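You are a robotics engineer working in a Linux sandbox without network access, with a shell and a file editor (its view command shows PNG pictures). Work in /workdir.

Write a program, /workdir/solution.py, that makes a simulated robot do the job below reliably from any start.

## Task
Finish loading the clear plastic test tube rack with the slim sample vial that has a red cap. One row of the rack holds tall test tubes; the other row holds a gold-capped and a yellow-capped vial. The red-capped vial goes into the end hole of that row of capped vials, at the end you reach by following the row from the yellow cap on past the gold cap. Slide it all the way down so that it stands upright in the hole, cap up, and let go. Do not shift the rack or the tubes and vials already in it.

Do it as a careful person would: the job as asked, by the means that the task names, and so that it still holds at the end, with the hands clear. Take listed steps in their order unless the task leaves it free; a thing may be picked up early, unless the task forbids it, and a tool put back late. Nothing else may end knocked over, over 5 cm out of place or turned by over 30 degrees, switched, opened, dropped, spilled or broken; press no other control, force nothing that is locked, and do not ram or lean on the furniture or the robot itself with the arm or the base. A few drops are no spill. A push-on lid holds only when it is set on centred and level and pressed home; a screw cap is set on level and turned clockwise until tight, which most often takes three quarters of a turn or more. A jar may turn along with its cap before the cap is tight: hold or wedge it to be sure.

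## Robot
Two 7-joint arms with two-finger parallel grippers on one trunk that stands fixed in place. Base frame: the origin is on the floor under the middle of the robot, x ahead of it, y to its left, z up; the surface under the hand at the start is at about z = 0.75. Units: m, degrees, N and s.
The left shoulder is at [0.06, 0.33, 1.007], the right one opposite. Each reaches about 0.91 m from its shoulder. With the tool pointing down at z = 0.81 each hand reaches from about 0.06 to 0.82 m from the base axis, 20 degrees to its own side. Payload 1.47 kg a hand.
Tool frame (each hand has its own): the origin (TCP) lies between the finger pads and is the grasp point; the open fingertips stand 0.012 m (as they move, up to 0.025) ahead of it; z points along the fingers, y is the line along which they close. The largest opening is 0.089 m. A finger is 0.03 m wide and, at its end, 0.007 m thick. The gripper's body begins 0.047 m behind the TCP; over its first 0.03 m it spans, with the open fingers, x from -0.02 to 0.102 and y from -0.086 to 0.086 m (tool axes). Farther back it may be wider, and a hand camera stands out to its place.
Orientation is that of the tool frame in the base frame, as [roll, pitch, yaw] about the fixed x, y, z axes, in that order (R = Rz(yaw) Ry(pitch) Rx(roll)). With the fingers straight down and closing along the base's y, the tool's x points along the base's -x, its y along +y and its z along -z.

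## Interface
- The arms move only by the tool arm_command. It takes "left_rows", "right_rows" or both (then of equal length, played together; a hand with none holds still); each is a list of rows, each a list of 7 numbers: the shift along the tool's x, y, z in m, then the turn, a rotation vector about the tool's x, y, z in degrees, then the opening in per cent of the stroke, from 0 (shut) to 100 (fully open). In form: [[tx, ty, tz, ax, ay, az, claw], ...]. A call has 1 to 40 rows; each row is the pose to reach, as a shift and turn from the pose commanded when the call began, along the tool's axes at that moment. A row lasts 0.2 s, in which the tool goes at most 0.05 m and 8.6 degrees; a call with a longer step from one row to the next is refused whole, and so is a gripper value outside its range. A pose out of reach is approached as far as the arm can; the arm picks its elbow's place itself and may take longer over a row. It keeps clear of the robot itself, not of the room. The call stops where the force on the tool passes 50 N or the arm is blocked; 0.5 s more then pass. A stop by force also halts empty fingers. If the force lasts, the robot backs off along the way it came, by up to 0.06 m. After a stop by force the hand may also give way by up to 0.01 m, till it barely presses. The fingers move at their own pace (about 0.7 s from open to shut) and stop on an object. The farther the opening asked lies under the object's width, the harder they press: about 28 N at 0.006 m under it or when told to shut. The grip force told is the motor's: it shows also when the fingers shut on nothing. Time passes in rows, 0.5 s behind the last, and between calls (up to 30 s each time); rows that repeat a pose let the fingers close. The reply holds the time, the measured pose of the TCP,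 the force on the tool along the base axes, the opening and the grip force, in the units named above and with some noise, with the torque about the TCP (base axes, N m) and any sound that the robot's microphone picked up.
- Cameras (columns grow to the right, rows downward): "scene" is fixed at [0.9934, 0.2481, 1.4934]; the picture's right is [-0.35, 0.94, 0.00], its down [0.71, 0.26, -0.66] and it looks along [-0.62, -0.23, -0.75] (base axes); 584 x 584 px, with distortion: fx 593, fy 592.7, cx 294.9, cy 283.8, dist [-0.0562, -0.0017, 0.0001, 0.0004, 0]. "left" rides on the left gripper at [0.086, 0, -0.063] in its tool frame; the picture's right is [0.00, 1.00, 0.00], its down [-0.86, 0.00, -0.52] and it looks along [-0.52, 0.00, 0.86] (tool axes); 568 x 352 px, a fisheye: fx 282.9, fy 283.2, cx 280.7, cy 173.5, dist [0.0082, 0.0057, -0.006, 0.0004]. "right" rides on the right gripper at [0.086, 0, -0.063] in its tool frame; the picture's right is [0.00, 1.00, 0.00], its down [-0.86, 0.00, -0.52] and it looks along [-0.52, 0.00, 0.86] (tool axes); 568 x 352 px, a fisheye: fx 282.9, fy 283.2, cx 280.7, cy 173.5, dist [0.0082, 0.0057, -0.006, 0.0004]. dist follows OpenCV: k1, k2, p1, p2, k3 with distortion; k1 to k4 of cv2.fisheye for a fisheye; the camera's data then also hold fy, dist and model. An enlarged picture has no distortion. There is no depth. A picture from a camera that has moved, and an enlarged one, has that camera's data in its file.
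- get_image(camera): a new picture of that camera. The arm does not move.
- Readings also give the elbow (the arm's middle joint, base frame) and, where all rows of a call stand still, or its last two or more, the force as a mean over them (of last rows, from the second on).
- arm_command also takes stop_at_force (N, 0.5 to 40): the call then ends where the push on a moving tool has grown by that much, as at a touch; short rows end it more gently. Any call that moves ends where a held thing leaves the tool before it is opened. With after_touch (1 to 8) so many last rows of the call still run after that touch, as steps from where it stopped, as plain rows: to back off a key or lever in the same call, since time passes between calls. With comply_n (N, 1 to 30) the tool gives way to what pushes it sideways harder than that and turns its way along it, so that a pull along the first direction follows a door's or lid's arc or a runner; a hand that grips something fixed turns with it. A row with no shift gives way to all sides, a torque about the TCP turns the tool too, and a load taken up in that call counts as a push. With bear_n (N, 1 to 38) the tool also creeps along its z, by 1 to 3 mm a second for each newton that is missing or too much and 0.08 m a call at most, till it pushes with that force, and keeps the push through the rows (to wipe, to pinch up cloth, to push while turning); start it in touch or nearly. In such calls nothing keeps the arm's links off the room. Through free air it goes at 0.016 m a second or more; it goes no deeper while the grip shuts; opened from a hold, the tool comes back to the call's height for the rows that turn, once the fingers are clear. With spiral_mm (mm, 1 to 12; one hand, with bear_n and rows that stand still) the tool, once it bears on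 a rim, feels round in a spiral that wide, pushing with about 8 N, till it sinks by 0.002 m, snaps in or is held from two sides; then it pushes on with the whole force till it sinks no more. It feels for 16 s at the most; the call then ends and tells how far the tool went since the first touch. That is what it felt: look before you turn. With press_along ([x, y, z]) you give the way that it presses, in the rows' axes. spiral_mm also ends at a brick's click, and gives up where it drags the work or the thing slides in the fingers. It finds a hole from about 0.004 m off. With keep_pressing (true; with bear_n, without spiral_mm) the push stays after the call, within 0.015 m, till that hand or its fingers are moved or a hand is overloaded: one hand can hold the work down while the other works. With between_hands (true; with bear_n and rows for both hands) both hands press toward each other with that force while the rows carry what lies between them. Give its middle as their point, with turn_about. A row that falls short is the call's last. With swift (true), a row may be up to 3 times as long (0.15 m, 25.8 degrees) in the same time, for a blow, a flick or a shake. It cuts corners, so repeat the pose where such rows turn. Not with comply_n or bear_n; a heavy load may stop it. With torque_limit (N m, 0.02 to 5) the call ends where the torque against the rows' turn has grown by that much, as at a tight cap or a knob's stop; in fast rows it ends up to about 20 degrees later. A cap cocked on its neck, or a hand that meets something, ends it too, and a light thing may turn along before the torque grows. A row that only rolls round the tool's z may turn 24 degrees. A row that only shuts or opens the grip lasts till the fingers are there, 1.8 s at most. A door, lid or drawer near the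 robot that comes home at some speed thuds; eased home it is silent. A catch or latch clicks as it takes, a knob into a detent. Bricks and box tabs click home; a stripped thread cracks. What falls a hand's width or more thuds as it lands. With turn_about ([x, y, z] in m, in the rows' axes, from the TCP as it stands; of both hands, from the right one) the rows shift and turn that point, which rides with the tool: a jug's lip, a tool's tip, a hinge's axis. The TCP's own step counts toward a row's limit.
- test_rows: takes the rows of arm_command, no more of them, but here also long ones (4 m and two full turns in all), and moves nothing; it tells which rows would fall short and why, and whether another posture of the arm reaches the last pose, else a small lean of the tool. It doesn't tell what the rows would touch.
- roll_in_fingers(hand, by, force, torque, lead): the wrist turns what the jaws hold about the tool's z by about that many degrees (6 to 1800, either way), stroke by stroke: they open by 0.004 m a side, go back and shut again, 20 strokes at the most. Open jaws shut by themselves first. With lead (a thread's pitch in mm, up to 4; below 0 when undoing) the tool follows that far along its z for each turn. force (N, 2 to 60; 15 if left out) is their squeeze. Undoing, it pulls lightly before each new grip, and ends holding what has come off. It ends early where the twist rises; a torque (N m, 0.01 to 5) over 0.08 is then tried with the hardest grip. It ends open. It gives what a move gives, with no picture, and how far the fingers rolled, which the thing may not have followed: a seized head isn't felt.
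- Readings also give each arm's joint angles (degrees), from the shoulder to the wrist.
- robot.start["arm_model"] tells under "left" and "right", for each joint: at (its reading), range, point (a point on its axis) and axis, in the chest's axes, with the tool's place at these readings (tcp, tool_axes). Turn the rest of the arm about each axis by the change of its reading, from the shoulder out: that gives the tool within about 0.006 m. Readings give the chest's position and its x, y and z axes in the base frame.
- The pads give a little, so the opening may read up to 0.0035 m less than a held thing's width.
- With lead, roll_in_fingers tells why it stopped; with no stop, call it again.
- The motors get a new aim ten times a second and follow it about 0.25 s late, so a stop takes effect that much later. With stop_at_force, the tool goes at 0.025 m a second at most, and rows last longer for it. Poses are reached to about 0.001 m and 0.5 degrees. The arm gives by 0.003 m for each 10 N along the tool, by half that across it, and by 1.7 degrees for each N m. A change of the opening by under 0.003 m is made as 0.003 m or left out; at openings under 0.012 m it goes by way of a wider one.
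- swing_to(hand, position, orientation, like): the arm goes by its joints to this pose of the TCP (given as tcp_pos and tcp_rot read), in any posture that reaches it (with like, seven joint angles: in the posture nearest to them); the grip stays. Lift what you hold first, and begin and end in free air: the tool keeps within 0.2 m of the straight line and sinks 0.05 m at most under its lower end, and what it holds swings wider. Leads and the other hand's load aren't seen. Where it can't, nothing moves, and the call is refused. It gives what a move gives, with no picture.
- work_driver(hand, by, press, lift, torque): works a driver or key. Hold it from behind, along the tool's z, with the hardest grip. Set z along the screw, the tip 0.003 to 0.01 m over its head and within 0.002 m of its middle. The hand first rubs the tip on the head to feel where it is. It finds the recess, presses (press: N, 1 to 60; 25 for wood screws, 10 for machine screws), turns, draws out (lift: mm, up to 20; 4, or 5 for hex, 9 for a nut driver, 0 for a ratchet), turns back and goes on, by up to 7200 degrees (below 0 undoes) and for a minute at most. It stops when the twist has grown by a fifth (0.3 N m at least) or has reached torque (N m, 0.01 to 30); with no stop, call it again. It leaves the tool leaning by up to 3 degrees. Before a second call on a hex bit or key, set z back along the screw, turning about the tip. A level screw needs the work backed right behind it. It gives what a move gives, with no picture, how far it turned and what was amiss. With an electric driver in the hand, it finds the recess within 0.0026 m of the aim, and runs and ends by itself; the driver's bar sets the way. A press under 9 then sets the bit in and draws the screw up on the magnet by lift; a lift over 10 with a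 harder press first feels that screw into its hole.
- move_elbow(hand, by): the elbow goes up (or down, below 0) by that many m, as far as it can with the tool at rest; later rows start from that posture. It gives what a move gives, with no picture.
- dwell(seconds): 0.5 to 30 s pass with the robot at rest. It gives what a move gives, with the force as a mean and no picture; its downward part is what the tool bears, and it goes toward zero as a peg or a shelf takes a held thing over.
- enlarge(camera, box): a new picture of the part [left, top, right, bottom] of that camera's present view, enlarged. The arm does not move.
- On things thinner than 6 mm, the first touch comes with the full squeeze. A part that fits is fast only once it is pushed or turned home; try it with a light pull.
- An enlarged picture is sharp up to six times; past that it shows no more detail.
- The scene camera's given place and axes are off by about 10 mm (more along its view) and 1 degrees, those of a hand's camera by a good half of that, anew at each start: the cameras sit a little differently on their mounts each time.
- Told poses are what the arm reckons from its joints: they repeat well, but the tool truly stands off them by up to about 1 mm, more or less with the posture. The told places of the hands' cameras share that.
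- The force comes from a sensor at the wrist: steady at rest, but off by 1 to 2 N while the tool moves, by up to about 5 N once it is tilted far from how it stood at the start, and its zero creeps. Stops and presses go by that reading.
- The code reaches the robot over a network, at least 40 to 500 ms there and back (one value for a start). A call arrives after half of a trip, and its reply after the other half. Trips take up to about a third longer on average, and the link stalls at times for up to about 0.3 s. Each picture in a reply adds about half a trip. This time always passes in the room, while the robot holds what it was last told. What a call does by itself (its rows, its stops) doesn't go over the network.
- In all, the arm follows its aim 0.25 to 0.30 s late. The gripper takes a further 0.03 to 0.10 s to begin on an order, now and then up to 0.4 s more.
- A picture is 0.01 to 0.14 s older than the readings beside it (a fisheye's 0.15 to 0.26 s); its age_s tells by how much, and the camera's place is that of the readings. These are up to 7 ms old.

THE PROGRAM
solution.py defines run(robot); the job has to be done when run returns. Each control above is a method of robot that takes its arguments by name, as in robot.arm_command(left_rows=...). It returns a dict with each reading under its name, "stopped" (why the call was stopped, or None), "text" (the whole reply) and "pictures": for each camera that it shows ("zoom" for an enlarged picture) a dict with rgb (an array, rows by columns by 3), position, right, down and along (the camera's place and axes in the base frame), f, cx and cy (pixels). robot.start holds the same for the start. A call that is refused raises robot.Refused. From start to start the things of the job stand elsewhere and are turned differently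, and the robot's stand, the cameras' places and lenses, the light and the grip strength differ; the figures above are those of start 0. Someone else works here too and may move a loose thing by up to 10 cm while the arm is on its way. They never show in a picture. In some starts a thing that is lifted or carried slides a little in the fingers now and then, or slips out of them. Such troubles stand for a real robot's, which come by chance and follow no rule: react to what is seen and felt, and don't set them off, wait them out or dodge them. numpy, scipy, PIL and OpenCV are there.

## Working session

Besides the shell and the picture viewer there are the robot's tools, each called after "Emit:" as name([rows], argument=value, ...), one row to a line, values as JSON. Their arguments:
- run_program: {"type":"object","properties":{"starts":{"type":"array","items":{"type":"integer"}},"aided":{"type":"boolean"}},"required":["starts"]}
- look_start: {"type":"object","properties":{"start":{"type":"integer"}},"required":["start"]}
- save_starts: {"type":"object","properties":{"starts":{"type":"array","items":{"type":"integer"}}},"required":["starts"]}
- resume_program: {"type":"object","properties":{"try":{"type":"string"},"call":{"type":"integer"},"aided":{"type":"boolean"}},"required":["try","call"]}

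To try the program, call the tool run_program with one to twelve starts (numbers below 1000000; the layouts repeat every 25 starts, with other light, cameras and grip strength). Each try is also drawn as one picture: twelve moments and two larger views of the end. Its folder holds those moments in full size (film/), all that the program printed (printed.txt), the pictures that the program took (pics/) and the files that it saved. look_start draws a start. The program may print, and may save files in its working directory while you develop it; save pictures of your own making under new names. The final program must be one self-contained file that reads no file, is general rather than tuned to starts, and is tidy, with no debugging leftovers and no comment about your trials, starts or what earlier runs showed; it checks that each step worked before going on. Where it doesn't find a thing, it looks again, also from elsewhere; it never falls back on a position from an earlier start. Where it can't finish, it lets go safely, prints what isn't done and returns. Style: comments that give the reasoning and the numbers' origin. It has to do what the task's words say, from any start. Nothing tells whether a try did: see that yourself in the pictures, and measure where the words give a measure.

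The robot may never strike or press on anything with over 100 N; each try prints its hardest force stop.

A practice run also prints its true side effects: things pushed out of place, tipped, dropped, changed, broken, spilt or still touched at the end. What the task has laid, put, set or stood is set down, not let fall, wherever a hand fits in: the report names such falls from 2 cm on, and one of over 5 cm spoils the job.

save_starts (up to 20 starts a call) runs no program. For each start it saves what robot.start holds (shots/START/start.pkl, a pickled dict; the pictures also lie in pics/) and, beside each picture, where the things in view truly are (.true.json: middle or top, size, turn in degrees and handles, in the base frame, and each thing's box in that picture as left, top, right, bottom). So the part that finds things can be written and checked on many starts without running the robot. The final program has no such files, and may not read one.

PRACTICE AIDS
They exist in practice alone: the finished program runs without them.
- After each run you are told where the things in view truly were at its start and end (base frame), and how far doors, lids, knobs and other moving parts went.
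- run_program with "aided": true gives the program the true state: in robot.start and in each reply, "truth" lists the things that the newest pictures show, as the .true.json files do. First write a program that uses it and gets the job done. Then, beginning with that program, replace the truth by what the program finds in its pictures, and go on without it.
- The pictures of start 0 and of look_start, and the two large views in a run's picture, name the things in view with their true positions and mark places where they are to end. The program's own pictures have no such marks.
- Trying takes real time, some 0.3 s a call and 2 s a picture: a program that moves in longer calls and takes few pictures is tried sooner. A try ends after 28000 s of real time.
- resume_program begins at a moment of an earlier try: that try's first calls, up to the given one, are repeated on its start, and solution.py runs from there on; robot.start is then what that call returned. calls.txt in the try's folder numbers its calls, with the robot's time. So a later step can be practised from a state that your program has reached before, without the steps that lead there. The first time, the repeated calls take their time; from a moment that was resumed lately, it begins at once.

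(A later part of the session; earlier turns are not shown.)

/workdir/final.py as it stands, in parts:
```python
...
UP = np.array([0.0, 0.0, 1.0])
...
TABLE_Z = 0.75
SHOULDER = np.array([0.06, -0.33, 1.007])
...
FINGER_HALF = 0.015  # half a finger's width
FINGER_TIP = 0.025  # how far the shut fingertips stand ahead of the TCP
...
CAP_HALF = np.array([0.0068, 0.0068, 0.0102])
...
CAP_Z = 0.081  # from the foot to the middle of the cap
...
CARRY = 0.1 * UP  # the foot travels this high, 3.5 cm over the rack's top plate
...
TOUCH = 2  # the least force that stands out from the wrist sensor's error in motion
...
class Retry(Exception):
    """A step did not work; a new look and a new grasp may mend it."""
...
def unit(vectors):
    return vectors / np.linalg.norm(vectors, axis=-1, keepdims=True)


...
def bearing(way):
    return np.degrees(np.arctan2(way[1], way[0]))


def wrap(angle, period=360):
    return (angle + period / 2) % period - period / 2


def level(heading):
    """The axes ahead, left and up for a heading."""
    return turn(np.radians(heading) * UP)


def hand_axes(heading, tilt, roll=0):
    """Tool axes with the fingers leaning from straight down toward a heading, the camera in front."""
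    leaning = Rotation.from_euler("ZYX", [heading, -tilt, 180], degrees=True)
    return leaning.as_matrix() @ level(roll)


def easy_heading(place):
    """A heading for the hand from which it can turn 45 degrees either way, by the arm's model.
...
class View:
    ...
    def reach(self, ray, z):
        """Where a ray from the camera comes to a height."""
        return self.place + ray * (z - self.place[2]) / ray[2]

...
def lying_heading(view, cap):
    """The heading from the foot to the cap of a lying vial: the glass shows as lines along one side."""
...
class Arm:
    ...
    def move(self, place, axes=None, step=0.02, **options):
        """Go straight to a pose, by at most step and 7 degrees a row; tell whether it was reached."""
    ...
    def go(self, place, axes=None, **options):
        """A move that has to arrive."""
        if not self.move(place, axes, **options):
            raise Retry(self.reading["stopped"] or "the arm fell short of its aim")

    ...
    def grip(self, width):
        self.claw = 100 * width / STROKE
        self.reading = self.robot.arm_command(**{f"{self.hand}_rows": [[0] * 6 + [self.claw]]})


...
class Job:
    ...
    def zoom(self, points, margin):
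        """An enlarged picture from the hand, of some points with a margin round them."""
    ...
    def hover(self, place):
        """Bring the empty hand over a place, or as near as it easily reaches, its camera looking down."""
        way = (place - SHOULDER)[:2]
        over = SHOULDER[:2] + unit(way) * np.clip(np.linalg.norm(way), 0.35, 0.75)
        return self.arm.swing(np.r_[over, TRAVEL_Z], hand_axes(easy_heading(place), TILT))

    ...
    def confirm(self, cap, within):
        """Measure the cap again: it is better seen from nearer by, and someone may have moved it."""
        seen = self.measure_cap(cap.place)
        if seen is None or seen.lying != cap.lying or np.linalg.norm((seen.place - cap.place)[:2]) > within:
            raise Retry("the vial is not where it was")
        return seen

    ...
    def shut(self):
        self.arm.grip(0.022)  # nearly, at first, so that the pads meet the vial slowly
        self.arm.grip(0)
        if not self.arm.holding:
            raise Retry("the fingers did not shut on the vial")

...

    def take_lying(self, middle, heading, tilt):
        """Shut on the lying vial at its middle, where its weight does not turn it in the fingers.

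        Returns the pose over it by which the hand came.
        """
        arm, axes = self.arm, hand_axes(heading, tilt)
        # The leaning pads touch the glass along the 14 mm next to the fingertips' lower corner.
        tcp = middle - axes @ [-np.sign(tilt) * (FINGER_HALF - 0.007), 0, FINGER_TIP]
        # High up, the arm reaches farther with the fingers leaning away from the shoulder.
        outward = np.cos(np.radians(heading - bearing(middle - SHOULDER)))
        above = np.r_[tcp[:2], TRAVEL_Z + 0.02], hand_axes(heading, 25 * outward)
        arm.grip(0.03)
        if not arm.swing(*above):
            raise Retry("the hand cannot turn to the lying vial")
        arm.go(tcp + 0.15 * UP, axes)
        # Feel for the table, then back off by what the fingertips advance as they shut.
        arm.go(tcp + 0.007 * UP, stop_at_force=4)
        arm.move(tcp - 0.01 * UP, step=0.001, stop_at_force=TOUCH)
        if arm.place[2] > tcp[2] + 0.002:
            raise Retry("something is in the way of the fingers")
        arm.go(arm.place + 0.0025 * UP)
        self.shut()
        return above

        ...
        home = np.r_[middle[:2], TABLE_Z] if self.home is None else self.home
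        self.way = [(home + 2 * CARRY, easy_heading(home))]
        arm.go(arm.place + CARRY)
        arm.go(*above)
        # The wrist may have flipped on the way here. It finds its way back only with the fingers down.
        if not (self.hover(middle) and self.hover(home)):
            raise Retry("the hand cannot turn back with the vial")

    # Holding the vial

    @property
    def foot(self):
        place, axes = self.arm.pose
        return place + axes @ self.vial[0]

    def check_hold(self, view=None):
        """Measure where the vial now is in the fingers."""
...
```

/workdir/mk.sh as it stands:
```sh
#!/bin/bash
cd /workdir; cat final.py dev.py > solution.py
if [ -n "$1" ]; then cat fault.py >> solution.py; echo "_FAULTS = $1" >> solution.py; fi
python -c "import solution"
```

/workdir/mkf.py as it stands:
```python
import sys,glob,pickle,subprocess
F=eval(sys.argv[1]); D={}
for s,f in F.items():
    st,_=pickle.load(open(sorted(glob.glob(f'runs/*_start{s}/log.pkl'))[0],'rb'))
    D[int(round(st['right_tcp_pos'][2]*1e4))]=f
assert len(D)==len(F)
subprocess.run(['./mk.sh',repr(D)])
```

Emit:
run_program(starts=[205,51005,151017,81009,91011,131013], aided=true)

```text
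start 205: the program ran to its end; ended at 189 s after 112 calls; force stops 0; side effects: none; picture: runs/020_start205/film.png
truly, at the start (base frame, m): red-capped sample vial middle [0.572, -0.046, 0.789], turned 45.0 degrees; front left rack hole top [0.774, -0.01, 0.757], turned 86.0 degrees; square sample cap middle [0.572, -0.046, 0.831], turned 45.0 degrees; toner cap middle [0.751, -0.314, 0.918], turned 178.0 degrees; toner bottle middle [0.751, -0.314, 0.835], turned 178.0 degrees; flacon cap middle [0.729, -0.229, 0.764], turned 93.0 degrees; flacon cap middle [0.733, -0.121, 0.764], turned 84.0 degrees; sample cap middle [0.783, -0.289, 0.815], turned 90.0 degrees
truly, at the end (base frame, m): red-capped sample vial middle [0.773, -0.009, 0.796], turned -45.0 degrees; front left rack hole top [0.774, -0.01, 0.757], turned 86.0 degrees; square sample cap middle [0.773, -0.009, 0.838], turned -45.0 degrees; test tube middle [0.746, 0.017, 0.832], turned 90.0 degrees; dropper cap middle [0.797, -0.05, 0.806], turned 125.0 degrees; test tube middle [0.748, 0.042, 0.832], turned 90.0 degrees; dropper cap middle [0.816, -0.015, 0.804], turned 120.0 degrees; wide sample cap middle [0.777, 0.04, 0.82], turned 90.0 degrees; test tube middle [0.75, 0.067, 0.832], turned 90.0 degrees; square sample cap middle [0.781, 0.09, 0.842], turned 86.0 degrees; test tube middle [0.752, 0.092, 0.832], turned 90.0 degrees; test tube middle [0.753, 0.117, 0.832], turned 90.0 degrees; dropper bottle middle [0.797, -0.05, 0.785], turned 125.0 degrees; gold-capped sample vial middle [0.777, 0.04, 0.787], turned 90.0 degrees; dropper bottle middle [0.816, -0.015, 0.783], turned 120.0 degrees; test tube rack middle [0.763, 0.054, 0.786], turned 86.0 degrees
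truly, parts that move: silver button slides from 0 (shut) to 3 (open) mm: -0 at the start, -0 to -0 on the way, -0 at the end
FAULT ('drop', 0.2, 0)
Beginning again: the cap is no longer between the fingers.
Done: the red-capped vial stands in the end hole, and the rack is where it was.

start 51005: the program ran to its end; ended at 201 s after 116 calls; force stops 0; side effects: none; picture: runs/020_start51005/film.png
truly, at the start (base frame, m): red-capped sample vial middle [0.572, -0.046, 0.789], turned 45.0 degrees; front left rack hole top [0.774, -0.01, 0.757], turned 86.0 degrees; square sample cap middle [0.572, -0.046, 0.831], turned 45.0 degrees; toner cap middle [0.751, -0.314, 0.918], turned 178.0 degrees; test tube middle [0.753, 0.117, 0.832], turned 90.0 degrees; test tube middle [0.752, 0.092, 0.832], turned 90.0 degrees; test tube middle [0.75, 0.067, 0.832], turned 90.0 degrees; large storage basket middle [0.626, 0.432, 0.83], turned 89.0 degrees; test tube middle [0.748, 0.042, 0.832], turned 90.0 degrees; white wiping cloth middle [0.625, 0.37, 0.754], its own corners [[0.688, 0.314, 0.754], [0.67, 0.442, 0.754], [0.561, 0.427, 0.754], [0.579, 0.298, 0.755]], 100% lying open; test tube middle [0.746, 0.017, 0.832], turned 90.0 degrees; square sample cap middle [0.781, 0.09, 0.842], turned 86.0 degrees; sample cap middle [0.6, 0.47, 0.818], turned 90.0 degrees; toner bottle middle [0.751, -0.314, 0.835], turned 178.0 degrees; flacon cap middle [0.729, -0.229, 0.764], turned 93.0 degrees; flacon cap middle [0.733, -0.121, 0.764], turned 84.0 degrees
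truly, at the end (base frame, m): red-capped sample vial middle [0.774, -0.01, 0.796], turned -45.0 degrees; front left rack hole top [0.774, -0.01, 0.757], turned 86.0 degrees; square sample cap middle [0.774, -0.01, 0.838], turned -45.0 degrees; test tube middle [0.746, 0.017, 0.832], turned 90.0 degrees; dropper cap middle [0.797, -0.05, 0.806], turned 125.0 degrees; test tube middle [0.748, 0.042, 0.832], turned 90.0 degrees; dropper cap middle [0.816, -0.015, 0.804], turned 120.0 degrees; wide sample cap middle [0.777, 0.04, 0.82], turned 90.0 degrees; test tube middle [0.75, 0.067, 0.832], turned 90.0 degrees; square sample cap middle [0.781, 0.09, 0.842], turned 86.0 degrees; test tube middle [0.752, 0.092, 0.832], turned 90.0 degrees; test tube middle [0.753, 0.117, 0.832], turned 90.0 degrees; dropper bottle middle [0.797, -0.05, 0.785], turned 125.0 degrees; gold-capped sample vial middle [0.777, 0.04, 0.787], turned 90.0 degrees; dropper bottle middle [0.816, -0.015, 0.783], turned 120.0 degrees; test tube rack middle [0.763, 0.054, 0.786], turned 86.0 degrees
truly, parts that move: silver button slides from 0 (shut) to 3 (open) mm: -0 at the start, -0 to -0 on the way, -0 at the end
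FAULT ('drop', 0.6, 180)
Beginning again: the cap is no longer between the fingers.
Done: the red-capped vial stands in the end hole, and the rack is where it was.

start 151017: the program ran to its end; ended at 142 s after 88 calls; force stops 0; side effects: none; picture: runs/020_start151017/film.png
truly, at the start (base frame, m): red-capped sample vial middle [0.553, 0.062, 0.789], turned 130.0 degrees; front left rack hole top [0.774, 0.09, 0.757], turned 86.0 degrees; square sample cap middle [0.553, 0.062, 0.831], turned 130.0 degrees; toner cap middle [0.751, -0.214, 0.918], turned 178.0 degrees; toner bottle middle [0.751, -0.214, 0.835], turned 178.0 degrees; flacon cap middle [0.729, -0.129, 0.764], turned 93.0 degrees; flacon cap middle [0.733, -0.021, 0.764], turned 84.0 degrees; sample cap middle [0.783, -0.189, 0.815], turned 90.0 degrees; sample cap middle [0.791, -0.211, 0.814], turned 90.0 degrees; white-capped sample tube middle [0.783, -0.189, 0.781], turned 90.0 degrees; wide sample cap middle [0.807, -0.21, 0.813], turned 90.0 degrees; green perfume flacon middle [0.781, -0.126, 0.764], turned 93.0 degrees; yellow-capped sample tube middle [0.791, -0.211, 0.781], turned 90.0 degrees; test tube middle [0.746, 0.117, 0.832], turned 90.0 degrees; lettered box lid middle [0.622, -0.454, 0.778], turned 91.0 degrees; test tube middle [0.753, 0.217, 0.832], turned 90.0 degrees
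truly, at the end (base frame, m): red-capped sample vial middle [0.478, -0.033, 0.757], turned -1.0 degrees; front left rack hole top [0.774, 0.09, 0.757], turned 86.0 degrees; square sample cap middle [0.477, -0.075, 0.757], turned -1.0 degrees; test tube middle [0.746, 0.117, 0.832], turned 90.0 degrees; test tube middle [0.748, 0.142, 0.832], turned 90.0 degrees; flacon cap middle [0.733, -0.021, 0.764], turned 84.0 degrees; test tube middle [0.75, 0.167, 0.832], turned 90.0 degrees; toner cap middle [0.751, -0.214, 0.918], turned 178.0 degrees; test tube middle [0.752, 0.192, 0.832], turned 90.0 degrees; flacon cap middle [0.729, -0.129, 0.764], turned 93.0 degrees; large storage basket middle [0.626, 0.532, 0.83], turned 89.0 degrees; dropper cap middle [0.796, 0.049, 0.806], turned 125.0 degrees; wide sample cap middle [0.777, 0.14, 0.82], turned 90.0 degrees; test tube middle [0.753, 0.217, 0.832], turned 90.0 degrees; test tube rack middle [0.763, 0.154, 0.786], turned 86.0 degrees; square sample cap middle [0.781, 0.19, 0.842], turned 86.0 degrees
FAULT ('drop', 0.3, 90)
Beginning again: the cap is no longer between the fingers.
Beginning again: the hand cannot turn back with the vial.
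Beginning again: the arm fell short of its aim.
Beginning again: the arm fell short of its aim.
Beginning again: the arm fell short of its aim.
Beginning again: the arm fell short of its aim.
Beginning again: the arm fell short of its aim.
Beginning again: the arm fell short of its aim.
Beginning again: the arm fell short of its aim.
Not done: the red-capped vial is not in its hole; 10 attempts were not enough.

start 81009: the program ran to its end; ended at 177 s after 112 calls; force stops 0; side effects: none; picture: runs/020_start81009/film.png
truly, at the start (base frame, m): red-capped sample vial middle [0.521, -0.092, 0.789], turned -160.0 degrees; front left rack hole top [0.724, -0.01, 0.757], turned 86.0 degrees; square sample cap middle [0.521, -0.092, 0.831], turned -160.0 degrees; toner cap middle [0.701, -0.314, 0.918], turned 178.0 degrees; toner bottle middle [0.701, -0.314, 0.835], turned 178.0 degrees; flacon cap middle [0.679, -0.229, 0.764], turned 93.0 degrees; sample cap middle [0.733, -0.289, 0.815], turned 90.0 degrees; flacon cap middle [0.683, -0.121, 0.764], turned 84.0 degrees; sample cap middle [0.742, -0.311, 0.814], turned 90.0 degrees; test tube middle [0.703, 0.117, 0.832], turned 90.0 degrees; test tube middle [0.702, 0.092, 0.832], turned 90.0 degrees; white-capped sample tube middle [0.733, -0.289, 0.781], turned 90.0 degrees; test tube middle [0.7, 0.067, 0.832], turned 90.0 degrees; wide sample cap middle [0.758, -0.31, 0.813], turned 90.0 degrees; test tube middle [0.698, 0.042, 0.832], turned 90.0 degrees; test tube middle [0.696, 0.017, 0.832], turned 90.0 degrees
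truly, at the end (base frame, m): red-capped sample vial middle [0.724, -0.01, 0.796], turned 45.0 degrees; front left rack hole top [0.724, -0.01, 0.757], turned 86.0 degrees; square sample cap middle [0.724, -0.01, 0.838], turned 45.0 degrees; test tube middle [0.696, 0.017, 0.832], turned 90.0 degrees; dropper cap middle [0.747, -0.05, 0.806], turned 125.0 degrees; test tube middle [0.698, 0.042, 0.832], turned 90.0 degrees; dropper cap middle [0.766, -0.015, 0.804], turned 120.0 degrees; wide sample cap middle [0.727, 0.04, 0.82], turned 90.0 degrees; test tube middle [0.7, 0.067, 0.832], turned 90.0 degrees; square sample cap middle [0.731, 0.09, 0.842], turned 86.0 degrees; test tube middle [0.702, 0.092, 0.832], turned 90.0 degrees; test tube middle [0.703, 0.117, 0.832], turned 90.0 degrees; dropper bottle middle [0.747, -0.05, 0.785], turned 125.0 degrees; gold-capped sample vial middle [0.727, 0.04, 0.787], turned 90.0 degrees; dropper bottle middle [0.766, -0.015, 0.783], turned 120.0 degrees; test tube rack middle [0.713, 0.054, 0.786], turned 86.0 degrees
truly, parts that move: silver button slides from 0 (shut) to 3 (open) mm: -0 at the start, -0 to -0 on the way, -0 at the end
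FAULT ('drop', 0.6, 270)
Beginning again: the cap is no longer between the fingers.
Done: the red-capped vial stands in the end hole, and the rack is where it was.

start 91011: the program ran to its end; ended at 174 s after 89 calls; force stops 0; side effects: none; picture: runs/020_start91011/film.png
truly, at the start (base frame, m): red-capped sample vial middle [0.435, -0.033, 0.789], turned -49.0 degrees; front left rack hole top [0.724, -0.01, 0.757], turned 86.0 degrees; toner cap middle [0.701, -0.314, 0.918], turned 178.0 degrees; toner bottle middle [0.701, -0.314, 0.835], turned 178.0 degrees; sample cap middle [0.733, -0.289, 0.815], turned 90.0 degrees; sample cap middle [0.742, -0.311, 0.814], turned 90.0 degrees; square sample cap middle [0.435, -0.033, 0.831], turned -49.0 degrees; flacon cap middle [0.679, -0.229, 0.764], turned 93.0 degrees; wide sample cap middle [0.758, -0.31, 0.813], turned 90.0 degrees; white-capped sample tube middle [0.733, -0.289, 0.781], turned 90.0 degrees; yellow-capped sample tube middle [0.742, -0.311, 0.781], turned 90.0 degrees; wide frosted sample tube middle [0.758, -0.31, 0.78], turned 90.0 degrees; lettered box lid middle [0.572, -0.554, 0.778], turned 91.0 degrees; green perfume flacon middle [0.731, -0.226, 0.764], turned 93.0 degrees; flacon cap middle [0.683, -0.121, 0.764], turned 84.0 degrees; test tube middle [0.703, 0.117, 0.832], turned 90.0 degrees
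truly, at the end (base frame, m): red-capped sample vial middle [0.52, -0.121, 0.757], turned 85.0 degrees; front left rack hole top [0.724, -0.01, 0.757], turned 86.0 degrees; square sample cap middle [0.516, -0.162, 0.757], turned 85.0 degrees; test tube middle [0.696, 0.017, 0.832], turned 90.0 degrees; test tube middle [0.698, 0.042, 0.832], turned 90.0 degrees; test tube middle [0.7, 0.067, 0.832], turned 90.0 degrees; flacon cap middle [0.683, -0.121, 0.764], turned 84.0 degrees; test tube middle [0.702, 0.092, 0.832], turned 90.0 degrees; dropper cap middle [0.747, -0.05, 0.806], turned 125.0 degrees; wide sample cap middle [0.727, 0.04, 0.82], turned 90.0 degrees; test tube middle [0.703, 0.117, 0.832], turned 90.0 degrees; square sample cap middle [0.731, 0.09, 0.842], turned 86.0 degrees; test tube rack middle [0.713, 0.054, 0.786], turned 86.0 degrees; dropper cap middle [0.766, -0.015, 0.804], turned 120.0 degrees; gold-capped sample vial middle [0.727, 0.04, 0.787], turned 90.0 degrees; toner cap middle [0.701, -0.314, 0.918], turned 178.0 degrees
FAULT ('drop', 0.8, 150)
Beginning again: the cap is no longer between the fingers.
Beginning again: the hand cannot turn back with the vial.
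Beginning again: the arm fell short of its aim.
Beginning again: the arm fell short of its aim.
Beginning again: the arm fell short of its aim.
Beginning again: the arm fell short of its aim.
Beginning again: the arm fell short of its aim.
Beginning again: the arm fell short of its aim.
Beginning again: the arm fell short of its aim.
Not done: the red-capped vial is not in its hole; 10 attempts were not enough.

start 131013: the program ran to its end; ended at 135 s after 95 calls; force stops 0; side effects: none; picture: runs/020_start131013/film.png
truly, at the start (base frame, m): red-capped sample vial middle [0.496, -0.006, 0.789], turned 148.0 degrees; front left rack hole top [0.724, 0.04, 0.757], turned 86.0 degrees; square sample cap middle [0.496, -0.006, 0.831], turned 148.0 degrees; test tube middle [0.703, 0.167, 0.832], turned 90.0 degrees; test tube middle [0.702, 0.142, 0.832], turned 90.0 degrees; toner cap middle [0.701, -0.264, 0.918], turned 178.0 degrees; test tube middle [0.7, 0.117, 0.832], turned 90.0 degrees; test tube middle [0.698, 0.092, 0.832], turned 90.0 degrees; large storage basket middle [0.576, 0.482, 0.83], turned 89.0 degrees; square sample cap middle [0.731, 0.14, 0.842], turned 86.0 degrees; test tube middle [0.696, 0.067, 0.832], turned 90.0 degrees; white wiping cloth middle [0.575, 0.42, 0.754], its own corners [[0.638, 0.364, 0.754], [0.62, 0.492, 0.754], [0.511, 0.477, 0.754], [0.529, 0.348, 0.755]], 100% lying open; sample cap middle [0.55, 0.52, 0.818], turned 90.0 degrees; wide sample cap middle [0.727, 0.09, 0.82], turned 90.0 degrees; slim glass vial middle [0.73, 0.346, 0.819], turned 88.0 degrees; yellow-capped sample vial middle [0.731, 0.14, 0.798], turned 86.0 degrees
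truly, at the end (base frame, m): red-capped sample vial middle [0.724, 0.041, 0.796], turned 135.0 degrees; front left rack hole top [0.724, 0.04, 0.757], turned 86.0 degrees; square sample cap middle [0.724, 0.041, 0.838], turned 135.0 degrees; test tube middle [0.696, 0.067, 0.832], turned 90.0 degrees; dropper cap middle [0.747, 0.0, 0.806], turned 125.0 degrees; test tube middle [0.698, 0.092, 0.832], turned 90.0 degrees; dropper cap middle [0.766, 0.035, 0.804], turned 120.0 degrees; wide sample cap middle [0.727, 0.09, 0.82], turned 90.0 degrees; test tube middle [0.7, 0.117, 0.832], turned 90.0 degrees; square sample cap middle [0.731, 0.14, 0.842], turned 86.0 degrees; test tube middle [0.702, 0.142, 0.832], turned 90.0 degrees; test tube middle [0.703, 0.167, 0.832], turned 90.0 degrees; dropper bottle middle [0.747, 0.0, 0.785], turned 125.0 degrees; gold-capped sample vial middle [0.727, 0.09, 0.787], turned 90.0 degrees; dropper bottle middle [0.766, 0.035, 0.783], turned 120.0 degrees; test tube rack middle [0.713, 0.104, 0.786], turned 86.0 degrees
FAULT ('drop', 0.5, 30)
Beginning again: the cap is no longer between the fingers.
Done: the red-capped vial stands in the end hole, and the rack is where it was.
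```

```bash
cd /workdir && for s in 151017 91011; do echo == $s; grep -v "^cap_marks\|^slide_of" runs/020_start$s/notes.txt | grep -B40 -A4 -m1 REFUSED | grep "swing\|REF\|lying\|True" | cut -c1-130 | tail -12;  grep -A3 -m1 REFUSED runs/020_start$s/notes.txt | cut -c1-120; tail -7 runs/020_start$s/notes.txt | cut -c1-150; done; grep -h -B1 -A1 REFUSED runs/020_start{205,51005,81009,131013}/notes.txt runs/016*/notes.txt | cut -c1-110
```

```text
== 151017
  #36 swing 55.000 [0.6961, 0.0129, 1.0002] [  4  32  34  86 -46  40  47] [-0.2, -0.1, -0.3] 0.050  
  #40 swing 57.000 [0.5574, 0.0801, 1.0005] [ 31  17  17 100 -43  45  71] [0.3, -0.1, -0.2] 0.050  
fit_cap 42 [512.38  98.22 754.64] 126.545 True
fit_cap 43 [512.3   98.32 754.95] 126.721 True
lying_heading 44 126.721
  #46 swing 60.700 [0.5335, 0.0707, 1.0196] [41 30 -1 67  2 82 93] [0.2, -0.2, -0.1] 0.030  
  #60 swing 91.300 [0.4418, -0.0076, 1.0002] [ 55   3   0 114 -38  67 104] [0.1, 0.2, 0.0] 0.050  
fit_cap 62 [413.14  10.22 756.91] -32.852 True
fit_cap 63 [413.05  10.39 755.58] -32.764 True
lying_heading 64 147.236
  #66 swing 97.700 [0.4421, -0.0076, 1.0206] [-15  79 121  99 -80 122 -60] [0.2, -0.1, -0.3] 0.030  
  REFUSED swing_to it found no way there; nothing moved
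  REFUSED swing_to it found no way there; nothing moved
  #75 arm_c 120.500 [0.4415, -0.0096, 1.0057] [  -2   73  112   94  -89  136 -175] [-0.2, 0.1, -0.2] 0.013  
  #76 arm_c 121.400 [0.4414, -0.0095, 1.0058] [  -2   73  112   94  -89  137 -175] [0.0, 0.3, -0.1] 0.013  
  #77 arm_c 122.300 [0.4414, -0.0095, 1.0057] [  -2   73  112   94  -89  137 -175] [0.0, 0.2, -0.2] 0.013  
  #81 arm_c 125.700 [0.4414, -0.0095, 1.0057] [  -2   73  112   94  -89  137 -175] [0.0, 0.2, -0.1] 0.013  
  #82 arm_c 126.600 [0.4414, -0.0095, 1.0057] [  -2   73  112   94  -89  137 -175] [0.1, 0.3, -0.1] 0.013  
  #83 arm_c 127.400 [0.4414, -0.0095, 1.0057] [  -2   73  112   94  -89  137 -175] [-0.1, 0.3, -0.1] 0.013  
  #84 arm_c 136.600 [0.441, -0.01, 0.8009] [  -9   89   95  108 -101  122 -168] [0.1, 0.0, 0.1] 0.013 stopped in row 22 (right hand): the force on the
  #85 arm_c 137.700 [0.441, -0.01, 0.8009] [  -9   89   95  108 -101  122 -168] [0.3, 0.3, 0.1] 0.024  
  #86 arm_c 139.900 [0.4276, 0.0117, 0.8746] [  -3   84  102  103  -95  128 -168] [0.2, 0.1, 0.0] 0.024  
  #87 arm_c 142.000 [0.428, 0.0122, 1.0001] [   2   74  111   91  -88  136 -173] [0.1, 0.2, 0.0] 0.024  
== 91011
  #37 swing 70.100 [0.6463, -0.0872, 1.0] [ 15  16  16 101 -43  47  74] [-0.3, 0.4, 0.2] 0.050  
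  #41 swing 73.300 [0.6539, -0.0043, 0.9998] [ 20  22  15  95 -40  40  60] [-0.8, 0.6, 0.4] 0.050  
fit_cap 43 [613.45  23.55 755.12] 112.348 True
fit_cap 44 [613.59  23.56 755.57] 112.306 True
lying_heading 45 112.306
  #47 swing 79.400 [0.6261, -0.008, 1.0202] [24 40  8 52 -2 88 98] [-0.4, 0.6, 0.7] 0.030  
  #61 swing 115.000 [0.4951, -0.0836, 1.0] [ 39   3   5 114 -38  68 105] [0.0, 0.6, 0.5] 0.050  
fit_cap 63 [472.42 -61.66 755.32] 136.480 True
fit_cap 64 [472.32 -61.58 754.8 ] -43.420 True
lying_heading 65 136.580
  #67 swing 123.300 [0.497, -0.0853, 1.0202] [-33  64 111 100 -67 107 -64] [0.1, 0.4, 0.3] 0.030  
  REFUSED swing_to it found no way there; nothing moved
  REFUSED swing_to it found no way there; nothing moved
  #76 arm_c 149.000 [0.4979, -0.0853, 1.0069] [ -14   72  110   93  -87  135 -175] [0.0, 0.8, 0.1] 0.013  
  #77 arm_c 150.300 [0.4968, -0.0852, 1.006] [ -13   72  111   92  -88  136 -175] [-0.3, 0.9, 0.1] 0.013  
  #78 arm_c 151.400 [0.4968, -0.0864, 1.0049] [ -13   72  111   93  -88  136 -175] [0.0, 0.7, 0.0] 0.013  
  #82 arm_c 156.000 [0.4919, -0.0854, 1.0025] [ -11   76  114   93  -92  140 -175] [-0.1, 0.8, 0.1] 0.013  
  #83 arm_c 157.200 [0.4916, -0.0863, 1.0017] [ -11   76  114   93  -92  141 -175] [0.1, 0.9, 0.0] 0.013  
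  #84 arm_c 158.400 [0.4909, -0.086, 1.0017] [ -11   76  114   93  -92  141 -175] [0.0, 1.0, -0.1] 0.013  
  #85 arm_c 167.800 [0.4903, -0.0863, 0.8013] [ -18   92   97  107 -103  127 -168] [-0.2, 0.7, -0.1] 0.013 stopped in row 22 (right hand): the force o
  #86 arm_c 169.100 [0.4905, -0.0864, 0.8015] [ -18   92   97  107 -103  127 -168] [-0.1, 0.8, 0.0] 0.024  
  #87 arm_c 171.700 [0.4819, -0.0616, 0.8743] [ -12   87  104  102  -98  133 -168] [-0.1, 0.7, 0.0] 0.024  
  #88 arm_c 174.100 [0.4821, -0.0618, 1.0003] [  -7   76  112   90  -91  140 -174] [-0.1, 0.6, 0.1] 0.024  
  #54 arm_c 81.300 [0.3407, -0.0792, 1.0201] [ -62  -46   72  108 -141  -75   15] [-0.1, 0.6, 0.1] 0.013  
  REFUSED swing_to it found no way there; nothing moved
  #55 arm_c 86.300 [0.3404, -0.0792, 1.0006] [ -66  -53   89   97 -161  -77 -104] [0.0, 0.7, 0.4] 0.013  
  REFUSED swing_to it found no way there; nothing moved
  #56 arm_c 87.700 [0.3726, -0.0482, 0.9994] [ -72  -53   93   89 -160  -75 -109] [0.2, 0.5, 0.2] 0.013  
--
  #58 arm_c 97.000 [0.5014, -0.0048, 1.0198] [  78   57  -92   71 -120  -80   -3] [-0.2, -0.6, -0.1] 0.013  
  REFUSED swing_to it found no way there; nothing moved
  #59 arm_c 102.600 [0.5008, -0.0044, 0.9995] [  81   56  -73   61 -156  -72 -124] [-0.5, -0.3, -0.1] 0.013  
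  REFUSED swing_to it found no way there; nothing moved
  #60 arm_c 104.300 [0.5298, -0.0492, 0.9999] [  74   56  -73   60 -156  -73 -124] [-0.3, 0.2, -0.3] 0.013  
```

```bash
cd /workdir && python - <<'E'
s=open('final.py').read()
a=s.index("    def take_lying(self"); b=s.index("    # Holding the vial")
s=s[:a]+'''    def take_lying(self, middle, roll, tilt):
        """From the pose over a lying vial, roll the hand by so much, take the vial and come back.

        It is taken at its middle, where its weight does not turn it in the fingers. Returns the tool's
        pose at the grasp.
        """
        arm = self.arm
        # The roll goes in two halves, as the wrist's stops may allow only the longer way round.
        steps = [(arm.place, arm.axes @ level(part * roll)) for part in (0, 0.5, 1)]
        axes = hand_axes(bearing(arm.axes[:, 0]) - roll, tilt)
        # The leaning pads touch the glass along the 14 mm next to the fingertips' lower corner.
        tcp = middle - axes @ [-np.sign(tilt) * (FINGER_HALF - 0.007), 0, FINGER_TIP]
        steps.append((tcp + 0.15 * UP, axes))  # still over the tubes
        arm.grip(0.03)
        for pose in steps[1:]:
            arm.go(*pose)
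        # Feel for the table, then back off by what the fingertips advance as they shut.
        arm.go(tcp + 0.007 * UP, stop_at_force=4)
        arm.move(tcp - 0.01 * UP, step=0.001, stop_at_force=TOUCH)
        if arm.place[2] > tcp[2] + 0.002:
            raise Retry("something is in the way of the fingers")
        arm.go(arm.place + 0.0025 * UP)
        self.shut()
        grasp = arm.place, arm.axes
        for pose in reversed(steps):
            arm.move(*pose)
        return grasp

    def pick_lying(self, cap):
        """Take a lying vial so that it can be stood up; if it lies too awkwardly, lay it down better."""
        arm = self.arm
        cap = self.confirm(cap, 0.01)
        heading = lying_heading(self.zoom(cap.place, 0.08), cap)
        up = level(heading)[:, 0]
        foot = np.r_[cap.place[:2], TABLE_Z + CAP_HALF[0]] - CAP_Z * up
        middle = foot + (CAP_Z + CAP_HALF[2]) / 2 * up
        way = (middle - SHOULDER)[:2]
        wrist = arm.reading["right_joint angles"][6]
        rolled = wrap(wrist + bearing(arm.axes[:, 0]) - heading)  # the wrist's angle with the camera capward
        # By the arm's model the hand can lean every way up to this distance, and leaning takes up to 45 of
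        # the wrist's 175 degrees.
        if np.linalg.norm(way) < 0.58 and abs(rolled) < 130:
            # Leaning 20 degrees toward the foot, the hand need not go fully level to stand the vial up.
            place, axes = self.take_lying(middle, rolled - wrist, -20)
            self.vial = (foot - place) @ axes, up @ axes
            home = np.r_[middle[:2], TABLE_Z] if self.home is None else self.home
            self.way = [(home + 2 * CARRY, easy_heading(home))]
            self.hover(home)
        else:
            # Either way round will do here, with the fingers leaning away from the shoulder for reach.
            tilt = np.copysign(20, (up[:2] @ way) * (90 - abs(rolled)))
            place, _ = self.take_lying(middle, wrap(rolled, 180) - wrist, tilt)
            self.last_seen = near = np.r_[SHOULDER[:2] + 0.52 * unit(way), place[2]]
            self.hover(near)
            arm.move(near + 0.15 * UP, hand_axes(easy_heading(near), tilt))
            arm.move(np.r_[arm.place[:2], near[2]], stop_at_force=4)

'''+s[b:]
open('final.py','w').write(s)
E
python mkf.py '{205:("drop",0.2,0),207:("drop",0.2,200),151017:("drop",0.3,90),201:("drop",0.2,250),91011:("drop",0.8,150),141015:("drop",0.1,180)}'
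```

```text
(no output)
```

Emit:
run_program(starts=[205,207,151017,201,91011,141015], aided=true)

```text
start 205: the program ran to its end; ended at 219 s after 122 calls; force stops 0; side effects: none; picture: runs/021_start205/film.png
truly, at the start (base frame, m): red-capped sample vial middle [0.572, -0.046, 0.789], turned 45.0 degrees; front left rack hole top [0.774, -0.01, 0.757], turned 86.0 degrees; square sample cap middle [0.572, -0.046, 0.831], turned 45.0 degrees; toner cap middle [0.751, -0.314, 0.918], turned 178.0 degrees; toner bottle middle [0.751, -0.314, 0.835], turned 178.0 degrees; flacon cap middle [0.729, -0.229, 0.764], turned 93.0 degrees; flacon cap middle [0.733, -0.121, 0.764], turned 84.0 degrees; sample cap middle [0.783, -0.289, 0.815], turned 90.0 degrees
truly, at the end (base frame, m): red-capped sample vial middle [0.774, -0.01, 0.796], turned -45.0 degrees; front left rack hole top [0.774, -0.01, 0.757], turned 86.0 degrees; square sample cap middle [0.774, -0.01, 0.838], turned -45.0 degrees; test tube middle [0.746, 0.017, 0.832], turned 90.0 degrees; dropper cap middle [0.797, -0.05, 0.806], turned 125.0 degrees; test tube middle [0.748, 0.042, 0.832], turned 90.0 degrees; dropper cap middle [0.816, -0.015, 0.804], turned 120.0 degrees; wide sample cap middle [0.777, 0.04, 0.82], turned 90.0 degrees; test tube middle [0.75, 0.067, 0.832], turned 90.0 degrees; square sample cap middle [0.781, 0.09, 0.842], turned 86.0 degrees; test tube middle [0.752, 0.092, 0.832], turned 90.0 degrees; test tube middle [0.753, 0.117, 0.832], turned 90.0 degrees; dropper bottle middle [0.797, -0.05, 0.785], turned 125.0 degrees; gold-capped sample vial middle [0.777, 0.04, 0.787], turned 90.0 degrees; dropper bottle middle [0.816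, -0.015, 0.783], turned 120.0 degrees; test tube rack middle [0.763, 0.054, 0.786], turned 86.0 degrees
FAULT ('drop', 0.2, 0)
Beginning again: the cap is no longer between the fingers.
Done: the red-capped vial stands in the end hole, and the rack is where it was.

start 207: the program ran to its end; ended at 180 s after 102 calls; force stops 0; side effects: none; picture: runs/021_start207/film.png
truly, at the start (base frame, m): red-capped sample vial middle [0.529, -0.05, 0.789], turned 0.0 degrees; front left rack hole top [0.774, 0.04, 0.757], turned 86.0 degrees; square sample cap middle [0.529, -0.05, 0.831], turned 0.0 degrees; test tube middle [0.75, 0.117, 0.832], turned 90.0 degrees; test tube middle [0.748, 0.092, 0.832], turned 90.0 degrees; test tube middle [0.752, 0.142, 0.832], turned 90.0 degrees; test tube middle [0.746, 0.067, 0.832], turned 90.0 degrees; test tube middle [0.753, 0.167, 0.832], turned 90.0 degrees; square sample cap middle [0.781, 0.14, 0.842], turned 86.0 degrees; wide sample cap middle [0.777, 0.09, 0.82], turned 90.0 degrees; test tube rack middle [0.763, 0.104, 0.786], turned 86.0 degrees; yellow-capped sample vial middle [0.781, 0.14, 0.798], turned 86.0 degrees; gold-capped sample vial middle [0.777, 0.09, 0.787], turned 90.0 degrees; dropper cap middle [0.797, 0.0, 0.806], turned 125.0 degrees; white wiping cloth middle [0.625, 0.42, 0.754], its own corners [[0.688, 0.364, 0.754], [0.67, 0.492, 0.754], [0.561, 0.477, 0.754], [0.579, 0.348, 0.755]], 100% lying open; flacon cap middle [0.733, -0.071, 0.764], turned 84.0 degrees
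truly, at the end (base frame, m): red-capped sample vial middle [0.774, 0.04, 0.796], turned 135.0 degrees; front left rack hole top [0.774, 0.04, 0.757], turned 86.0 degrees; square sample cap middle [0.774, 0.04, 0.838], turned 135.0 degrees; test tube middle [0.746, 0.067, 0.832], turned 90.0 degrees; dropper cap middle [0.797, 0.0, 0.806], turned 125.0 degrees; test tube middle [0.748, 0.092, 0.832], turned 90.0 degrees; dropper cap middle [0.816, 0.035, 0.804], turned 120.0 degrees; wide sample cap middle [0.777, 0.09, 0.82], turned 90.0 degrees; test tube middle [0.75, 0.117, 0.832], turned 90.0 degrees; square sample cap middle [0.781, 0.14, 0.842], turned 86.0 degrees; test tube middle [0.752, 0.142, 0.832], turned 90.0 degrees; test tube middle [0.753, 0.167, 0.832], turned 90.0 degrees; dropper bottle middle [0.797, 0.0, 0.785], turned 125.0 degrees; gold-capped sample vial middle [0.777, 0.09, 0.787], turned 90.0 degrees; dropper bottle middle [0.816, 0.035, 0.783], turned 120.0 degrees; test tube rack middle [0.763, 0.104, 0.786], turned 86.0 degrees
FAULT ('drop', 0.2, 200)
Beginning again: the cap is no longer between the fingers.
Done: the red-capped vial stands in the end hole, and the rack is where it was.

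start 151017: the program ran to its end; ended at 202 s after 131 calls; force stops 0; side effects: none; picture: runs/021_start151017/film.png
truly, at the start (base frame, m): red-capped sample vial middle [0.553, 0.062, 0.789], turned 130.0 degrees; front left rack hole top [0.774, 0.09, 0.757], turned 86.0 degrees; square sample cap middle [0.553, 0.062, 0.831], turned 130.0 degrees; toner cap middle [0.751, -0.214, 0.918], turned 178.0 degrees; toner bottle middle [0.751, -0.214, 0.835], turned 178.0 degrees; flacon cap middle [0.729, -0.129, 0.764], turned 93.0 degrees; flacon cap middle [0.733, -0.021, 0.764], turned 84.0 degrees; sample cap middle [0.783, -0.189, 0.815], turned 90.0 degrees; sample cap middle [0.791, -0.211, 0.814], turned 90.0 degrees; white-capped sample tube middle [0.783, -0.189, 0.781], turned 90.0 degrees; wide sample cap middle [0.807, -0.21, 0.813], turned 90.0 degrees; green perfume flacon middle [0.781, -0.126, 0.764], turned 93.0 degrees; yellow-capped sample tube middle [0.791, -0.211, 0.781], turned 90.0 degrees; test tube middle [0.746, 0.117, 0.832], turned 90.0 degrees; lettered box lid middle [0.622, -0.454, 0.778], turned 91.0 degrees; test tube middle [0.753, 0.217, 0.832], turned 90.0 degrees
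truly, at the end (base frame, m): red-capped sample vial middle [0.774, 0.09, 0.796], turned -135.0 degrees; front left rack hole top [0.774, 0.09, 0.757], turned 86.0 degrees; square sample cap middle [0.774, 0.09, 0.838], turned -135.0 degrees; test tube middle [0.746, 0.117, 0.832], turned 90.0 degrees; dropper cap middle [0.796, 0.049, 0.806], turned 125.0 degrees; test tube middle [0.748, 0.142, 0.832], turned 90.0 degrees; dropper cap middle [0.816, 0.084, 0.804], turned 120.0 degrees; wide sample cap middle [0.777, 0.14, 0.82], turned 90.0 degrees; test tube middle [0.75, 0.167, 0.832], turned 90.0 degrees; square sample cap middle [0.781, 0.19, 0.842], turned 86.0 degrees; test tube middle [0.752, 0.192, 0.832], turned 90.0 degrees; test tube middle [0.753, 0.217, 0.832], turned 90.0 degrees; dropper bottle middle [0.796, 0.049, 0.785], turned 125.0 degrees; gold-capped sample vial middle [0.777, 0.14, 0.787], turned 90.0 degrees; dropper bottle middle [0.816, 0.084, 0.783], turned 120.0 degrees; test tube rack middle [0.764, 0.154, 0.786], turned 86.0 degrees
Beginning again: the arm fell short of its aim.
FAULT ('drop', 0.3, 90)
Beginning again: the cap is no longer between the fingers.
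Done: the red-capped vial stands in the end hole, and the rack is where it was.

start 201: the program ran to its end; ended at 146 s after 94 calls; force stops 0; side effects: none; picture: runs/021_start201/film.png
truly, at the start (base frame, m): red-capped sample vial middle [0.372, -0.048, 0.789], turned -155.0 degrees; front left rack hole top [0.724, 0.04, 0.757], turned 86.0 degrees; square sample cap middle [0.372, -0.048, 0.831], turned -155.0 degrees; toner cap middle [0.701, -0.264, 0.918], turned 178.0 degrees; toner bottle middle [0.701, -0.264, 0.835], turned 178.0 degrees; flacon cap middle [0.679, -0.179, 0.764], turned 93.0 degrees; flacon cap middle [0.683, -0.071, 0.764], turned 84.0 degrees; test tube middle [0.702, 0.142, 0.832], turned 90.0 degrees; test tube middle [0.703, 0.167, 0.832], turned 90.0 degrees; test tube middle [0.7, 0.117, 0.832], turned 90.0 degrees; test tube middle [0.698, 0.092, 0.832], turned 90.0 degrees; sample cap middle [0.733, -0.239, 0.815], turned 90.0 degrees; test tube middle [0.696, 0.067, 0.832], turned 90.0 degrees; square sample cap middle [0.731, 0.14, 0.842], turned 86.0 degrees; sample cap middle [0.742, -0.261, 0.814], turned 90.0 degrees; dropper cap middle [0.747, 0.0, 0.806], turned 125.0 degrees
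truly, at the end (base frame, m): red-capped sample vial middle [0.724, 0.04, 0.796], turned 45.0 degrees; front left rack hole top [0.724, 0.04, 0.757], turned 86.0 degrees; square sample cap middle [0.724, 0.04, 0.838], turned 45.0 degrees; test tube middle [0.696, 0.067, 0.832], turned 90.0 degrees; dropper cap middle [0.747, 0.0, 0.806], turned 125.0 degrees; test tube middle [0.698, 0.092, 0.832], turned 90.0 degrees; dropper cap middle [0.766, 0.035, 0.804], turned 120.0 degrees; wide sample cap middle [0.727, 0.09, 0.82], turned 90.0 degrees; test tube middle [0.7, 0.117, 0.832], turned 90.0 degrees; square sample cap middle [0.731, 0.14, 0.842], turned 86.0 degrees; test tube middle [0.702, 0.142, 0.832], turned 90.0 degrees; test tube middle [0.703, 0.167, 0.832], turned 90.0 degrees; dropper bottle middle [0.747, 0.0, 0.785], turned 125.0 degrees; gold-capped sample vial middle [0.727, 0.09, 0.787], turned 90.0 degrees; dropper bottle middle [0.766, 0.035, 0.783], turned 120.0 degrees; test tube rack middle [0.713, 0.104, 0.786], turned 86.0 degrees
FAULT ('drop', 0.2, 250)
Beginning again: the cap is no longer between the fingers.
Done: the red-capped vial stands in the end hole, and the rack is where it was.

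start 91011: the program ran to its end; ended at 229 s after 119 calls; force stops 0; side effects: none; picture: runs/021_start91011/film.png
truly, at the start (base frame, m): red-capped sample vial middle [0.435, -0.033, 0.789], turned -49.0 degrees; front left rack hole top [0.724, -0.01, 0.757], turned 86.0 degrees; toner cap middle [0.701, -0.314, 0.918], turned 178.0 degrees; toner bottle middle [0.701, -0.314, 0.835], turned 178.0 degrees; sample cap middle [0.733, -0.289, 0.815], turned 90.0 degrees; sample cap middle [0.742, -0.311, 0.814], turned 90.0 degrees; square sample cap middle [0.435, -0.033, 0.831], turned -49.0 degrees; flacon cap middle [0.679, -0.229, 0.764], turned 93.0 degrees; wide sample cap middle [0.758, -0.31, 0.813], turned 90.0 degrees; white-capped sample tube middle [0.733, -0.289, 0.781], turned 90.0 degrees; yellow-capped sample tube middle [0.742, -0.311, 0.781], turned 90.0 degrees; wide frosted sample tube middle [0.758, -0.31, 0.78], turned 90.0 degrees; lettered box lid middle [0.572, -0.554, 0.778], turned 91.0 degrees; green perfume flacon middle [0.731, -0.226, 0.764], turned 93.0 degrees; flacon cap middle [0.683, -0.121, 0.764], turned 84.0 degrees; test tube middle [0.703, 0.117, 0.832], turned 90.0 degrees
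truly, at the end (base frame, m): red-capped sample vial middle [0.724, -0.009, 0.796], turned 45.0 degrees; front left rack hole top [0.724, -0.01, 0.757], turned 86.0 degrees; square sample cap middle [0.724, -0.009, 0.838], turned 45.0 degrees; test tube middle [0.696, 0.017, 0.832], turned 90.0 degrees; dropper cap middle [0.747, -0.05, 0.806], turned 125.0 degrees; test tube middle [0.698, 0.042, 0.832], turned 90.0 degrees; dropper cap middle [0.766, -0.015, 0.804], turned 120.0 degrees; wide sample cap middle [0.727, 0.04, 0.82], turned 90.0 degrees; test tube middle [0.7, 0.067, 0.832], turned 90.0 degrees; square sample cap middle [0.731, 0.09, 0.842], turned 86.0 degrees; test tube middle [0.702, 0.092, 0.832], turned 90.0 degrees; test tube middle [0.703, 0.117, 0.832], turned 90.0 degrees; dropper bottle middle [0.747, -0.05, 0.785], turned 125.0 degrees; gold-capped sample vial middle [0.727, 0.04, 0.787], turned 90.0 degrees; dropper bottle middle [0.766, -0.015, 0.783], turned 120.0 degrees; test tube rack middle [0.713, 0.054, 0.786], turned 86.0 degrees
FAULT ('drop', 0.8, 150)
Beginning again: the cap is no longer between the fingers.
Done: the red-capped vial stands in the end hole, and the rack is where it was.

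start 141015: the program ran to its end; ended at 149 s after 94 calls; force stops 0; side effects: none; picture: runs/021_start141015/film.png
truly, at the start (base frame, m): red-capped sample vial middle [0.365, -0.083, 0.789], turned 117.0 degrees; front left rack hole top [0.724, -0.01, 0.757], turned 86.0 degrees; square sample cap middle [0.365, -0.083, 0.831], turned 117.0 degrees; test tube middle [0.7, 0.067, 0.832], turned 90.0 degrees; test tube middle [0.698, 0.042, 0.832], turned 90.0 degrees; test tube middle [0.702, 0.092, 0.832], turned 90.0 degrees; test tube middle [0.696, 0.017, 0.832], turned 90.0 degrees; test tube middle [0.703, 0.117, 0.832], turned 90.0 degrees; toner cap middle [0.701, -0.314, 0.918], turned 178.0 degrees; square sample cap middle [0.731, 0.09, 0.842], turned 86.0 degrees; wide sample cap middle [0.727, 0.04, 0.82], turned 90.0 degrees; test tube rack middle [0.713, 0.054, 0.786], turned 86.0 degrees; yellow-capped sample vial middle [0.731, 0.09, 0.798], turned 86.0 degrees
truly, at the end (base frame, m): red-capped sample vial middle [0.723, -0.01, 0.796], turned -45.0 degrees; front left rack hole top [0.724, -0.01, 0.757], turned 86.0 degrees; square sample cap middle [0.723, -0.01, 0.838], turned -45.0 degrees; test tube middle [0.696, 0.017, 0.832], turned 90.0 degrees; dropper cap middle [0.746, -0.051, 0.806], turned 125.0 degrees; test tube middle [0.698, 0.042, 0.832], turned 90.0 degrees; dropper cap middle [0.766, -0.016, 0.804], turned 120.0 degrees; wide sample cap middle [0.727, 0.04, 0.82], turned 90.0 degrees; test tube middle [0.7, 0.067, 0.832], turned 90.0 degrees; square sample cap middle [0.731, 0.09, 0.842], turned 86.0 degrees; test tube middle [0.702, 0.092, 0.832], turned 90.0 degrees; test tube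 middle [0.703, 0.117, 0.832], turned 90.0 degrees; dropper bottle middle [0.746, -0.051, 0.785], turned 125.0 degrees; gold-capped sample vial middle [0.727, 0.04, 0.787], turned 90.0 degrees; dropper bottle middle [0.766, -0.016, 0.783], turned 120.0 degrees; test tube rack middle [0.714, 0.054, 0.786], turned 86.0 degrees
FAULT ('drop', 0.1, 180)
Beginning again: the cap is no longer between the fingers.
Done: the red-capped vial stands in the end hole, and the rack is where it was.
```

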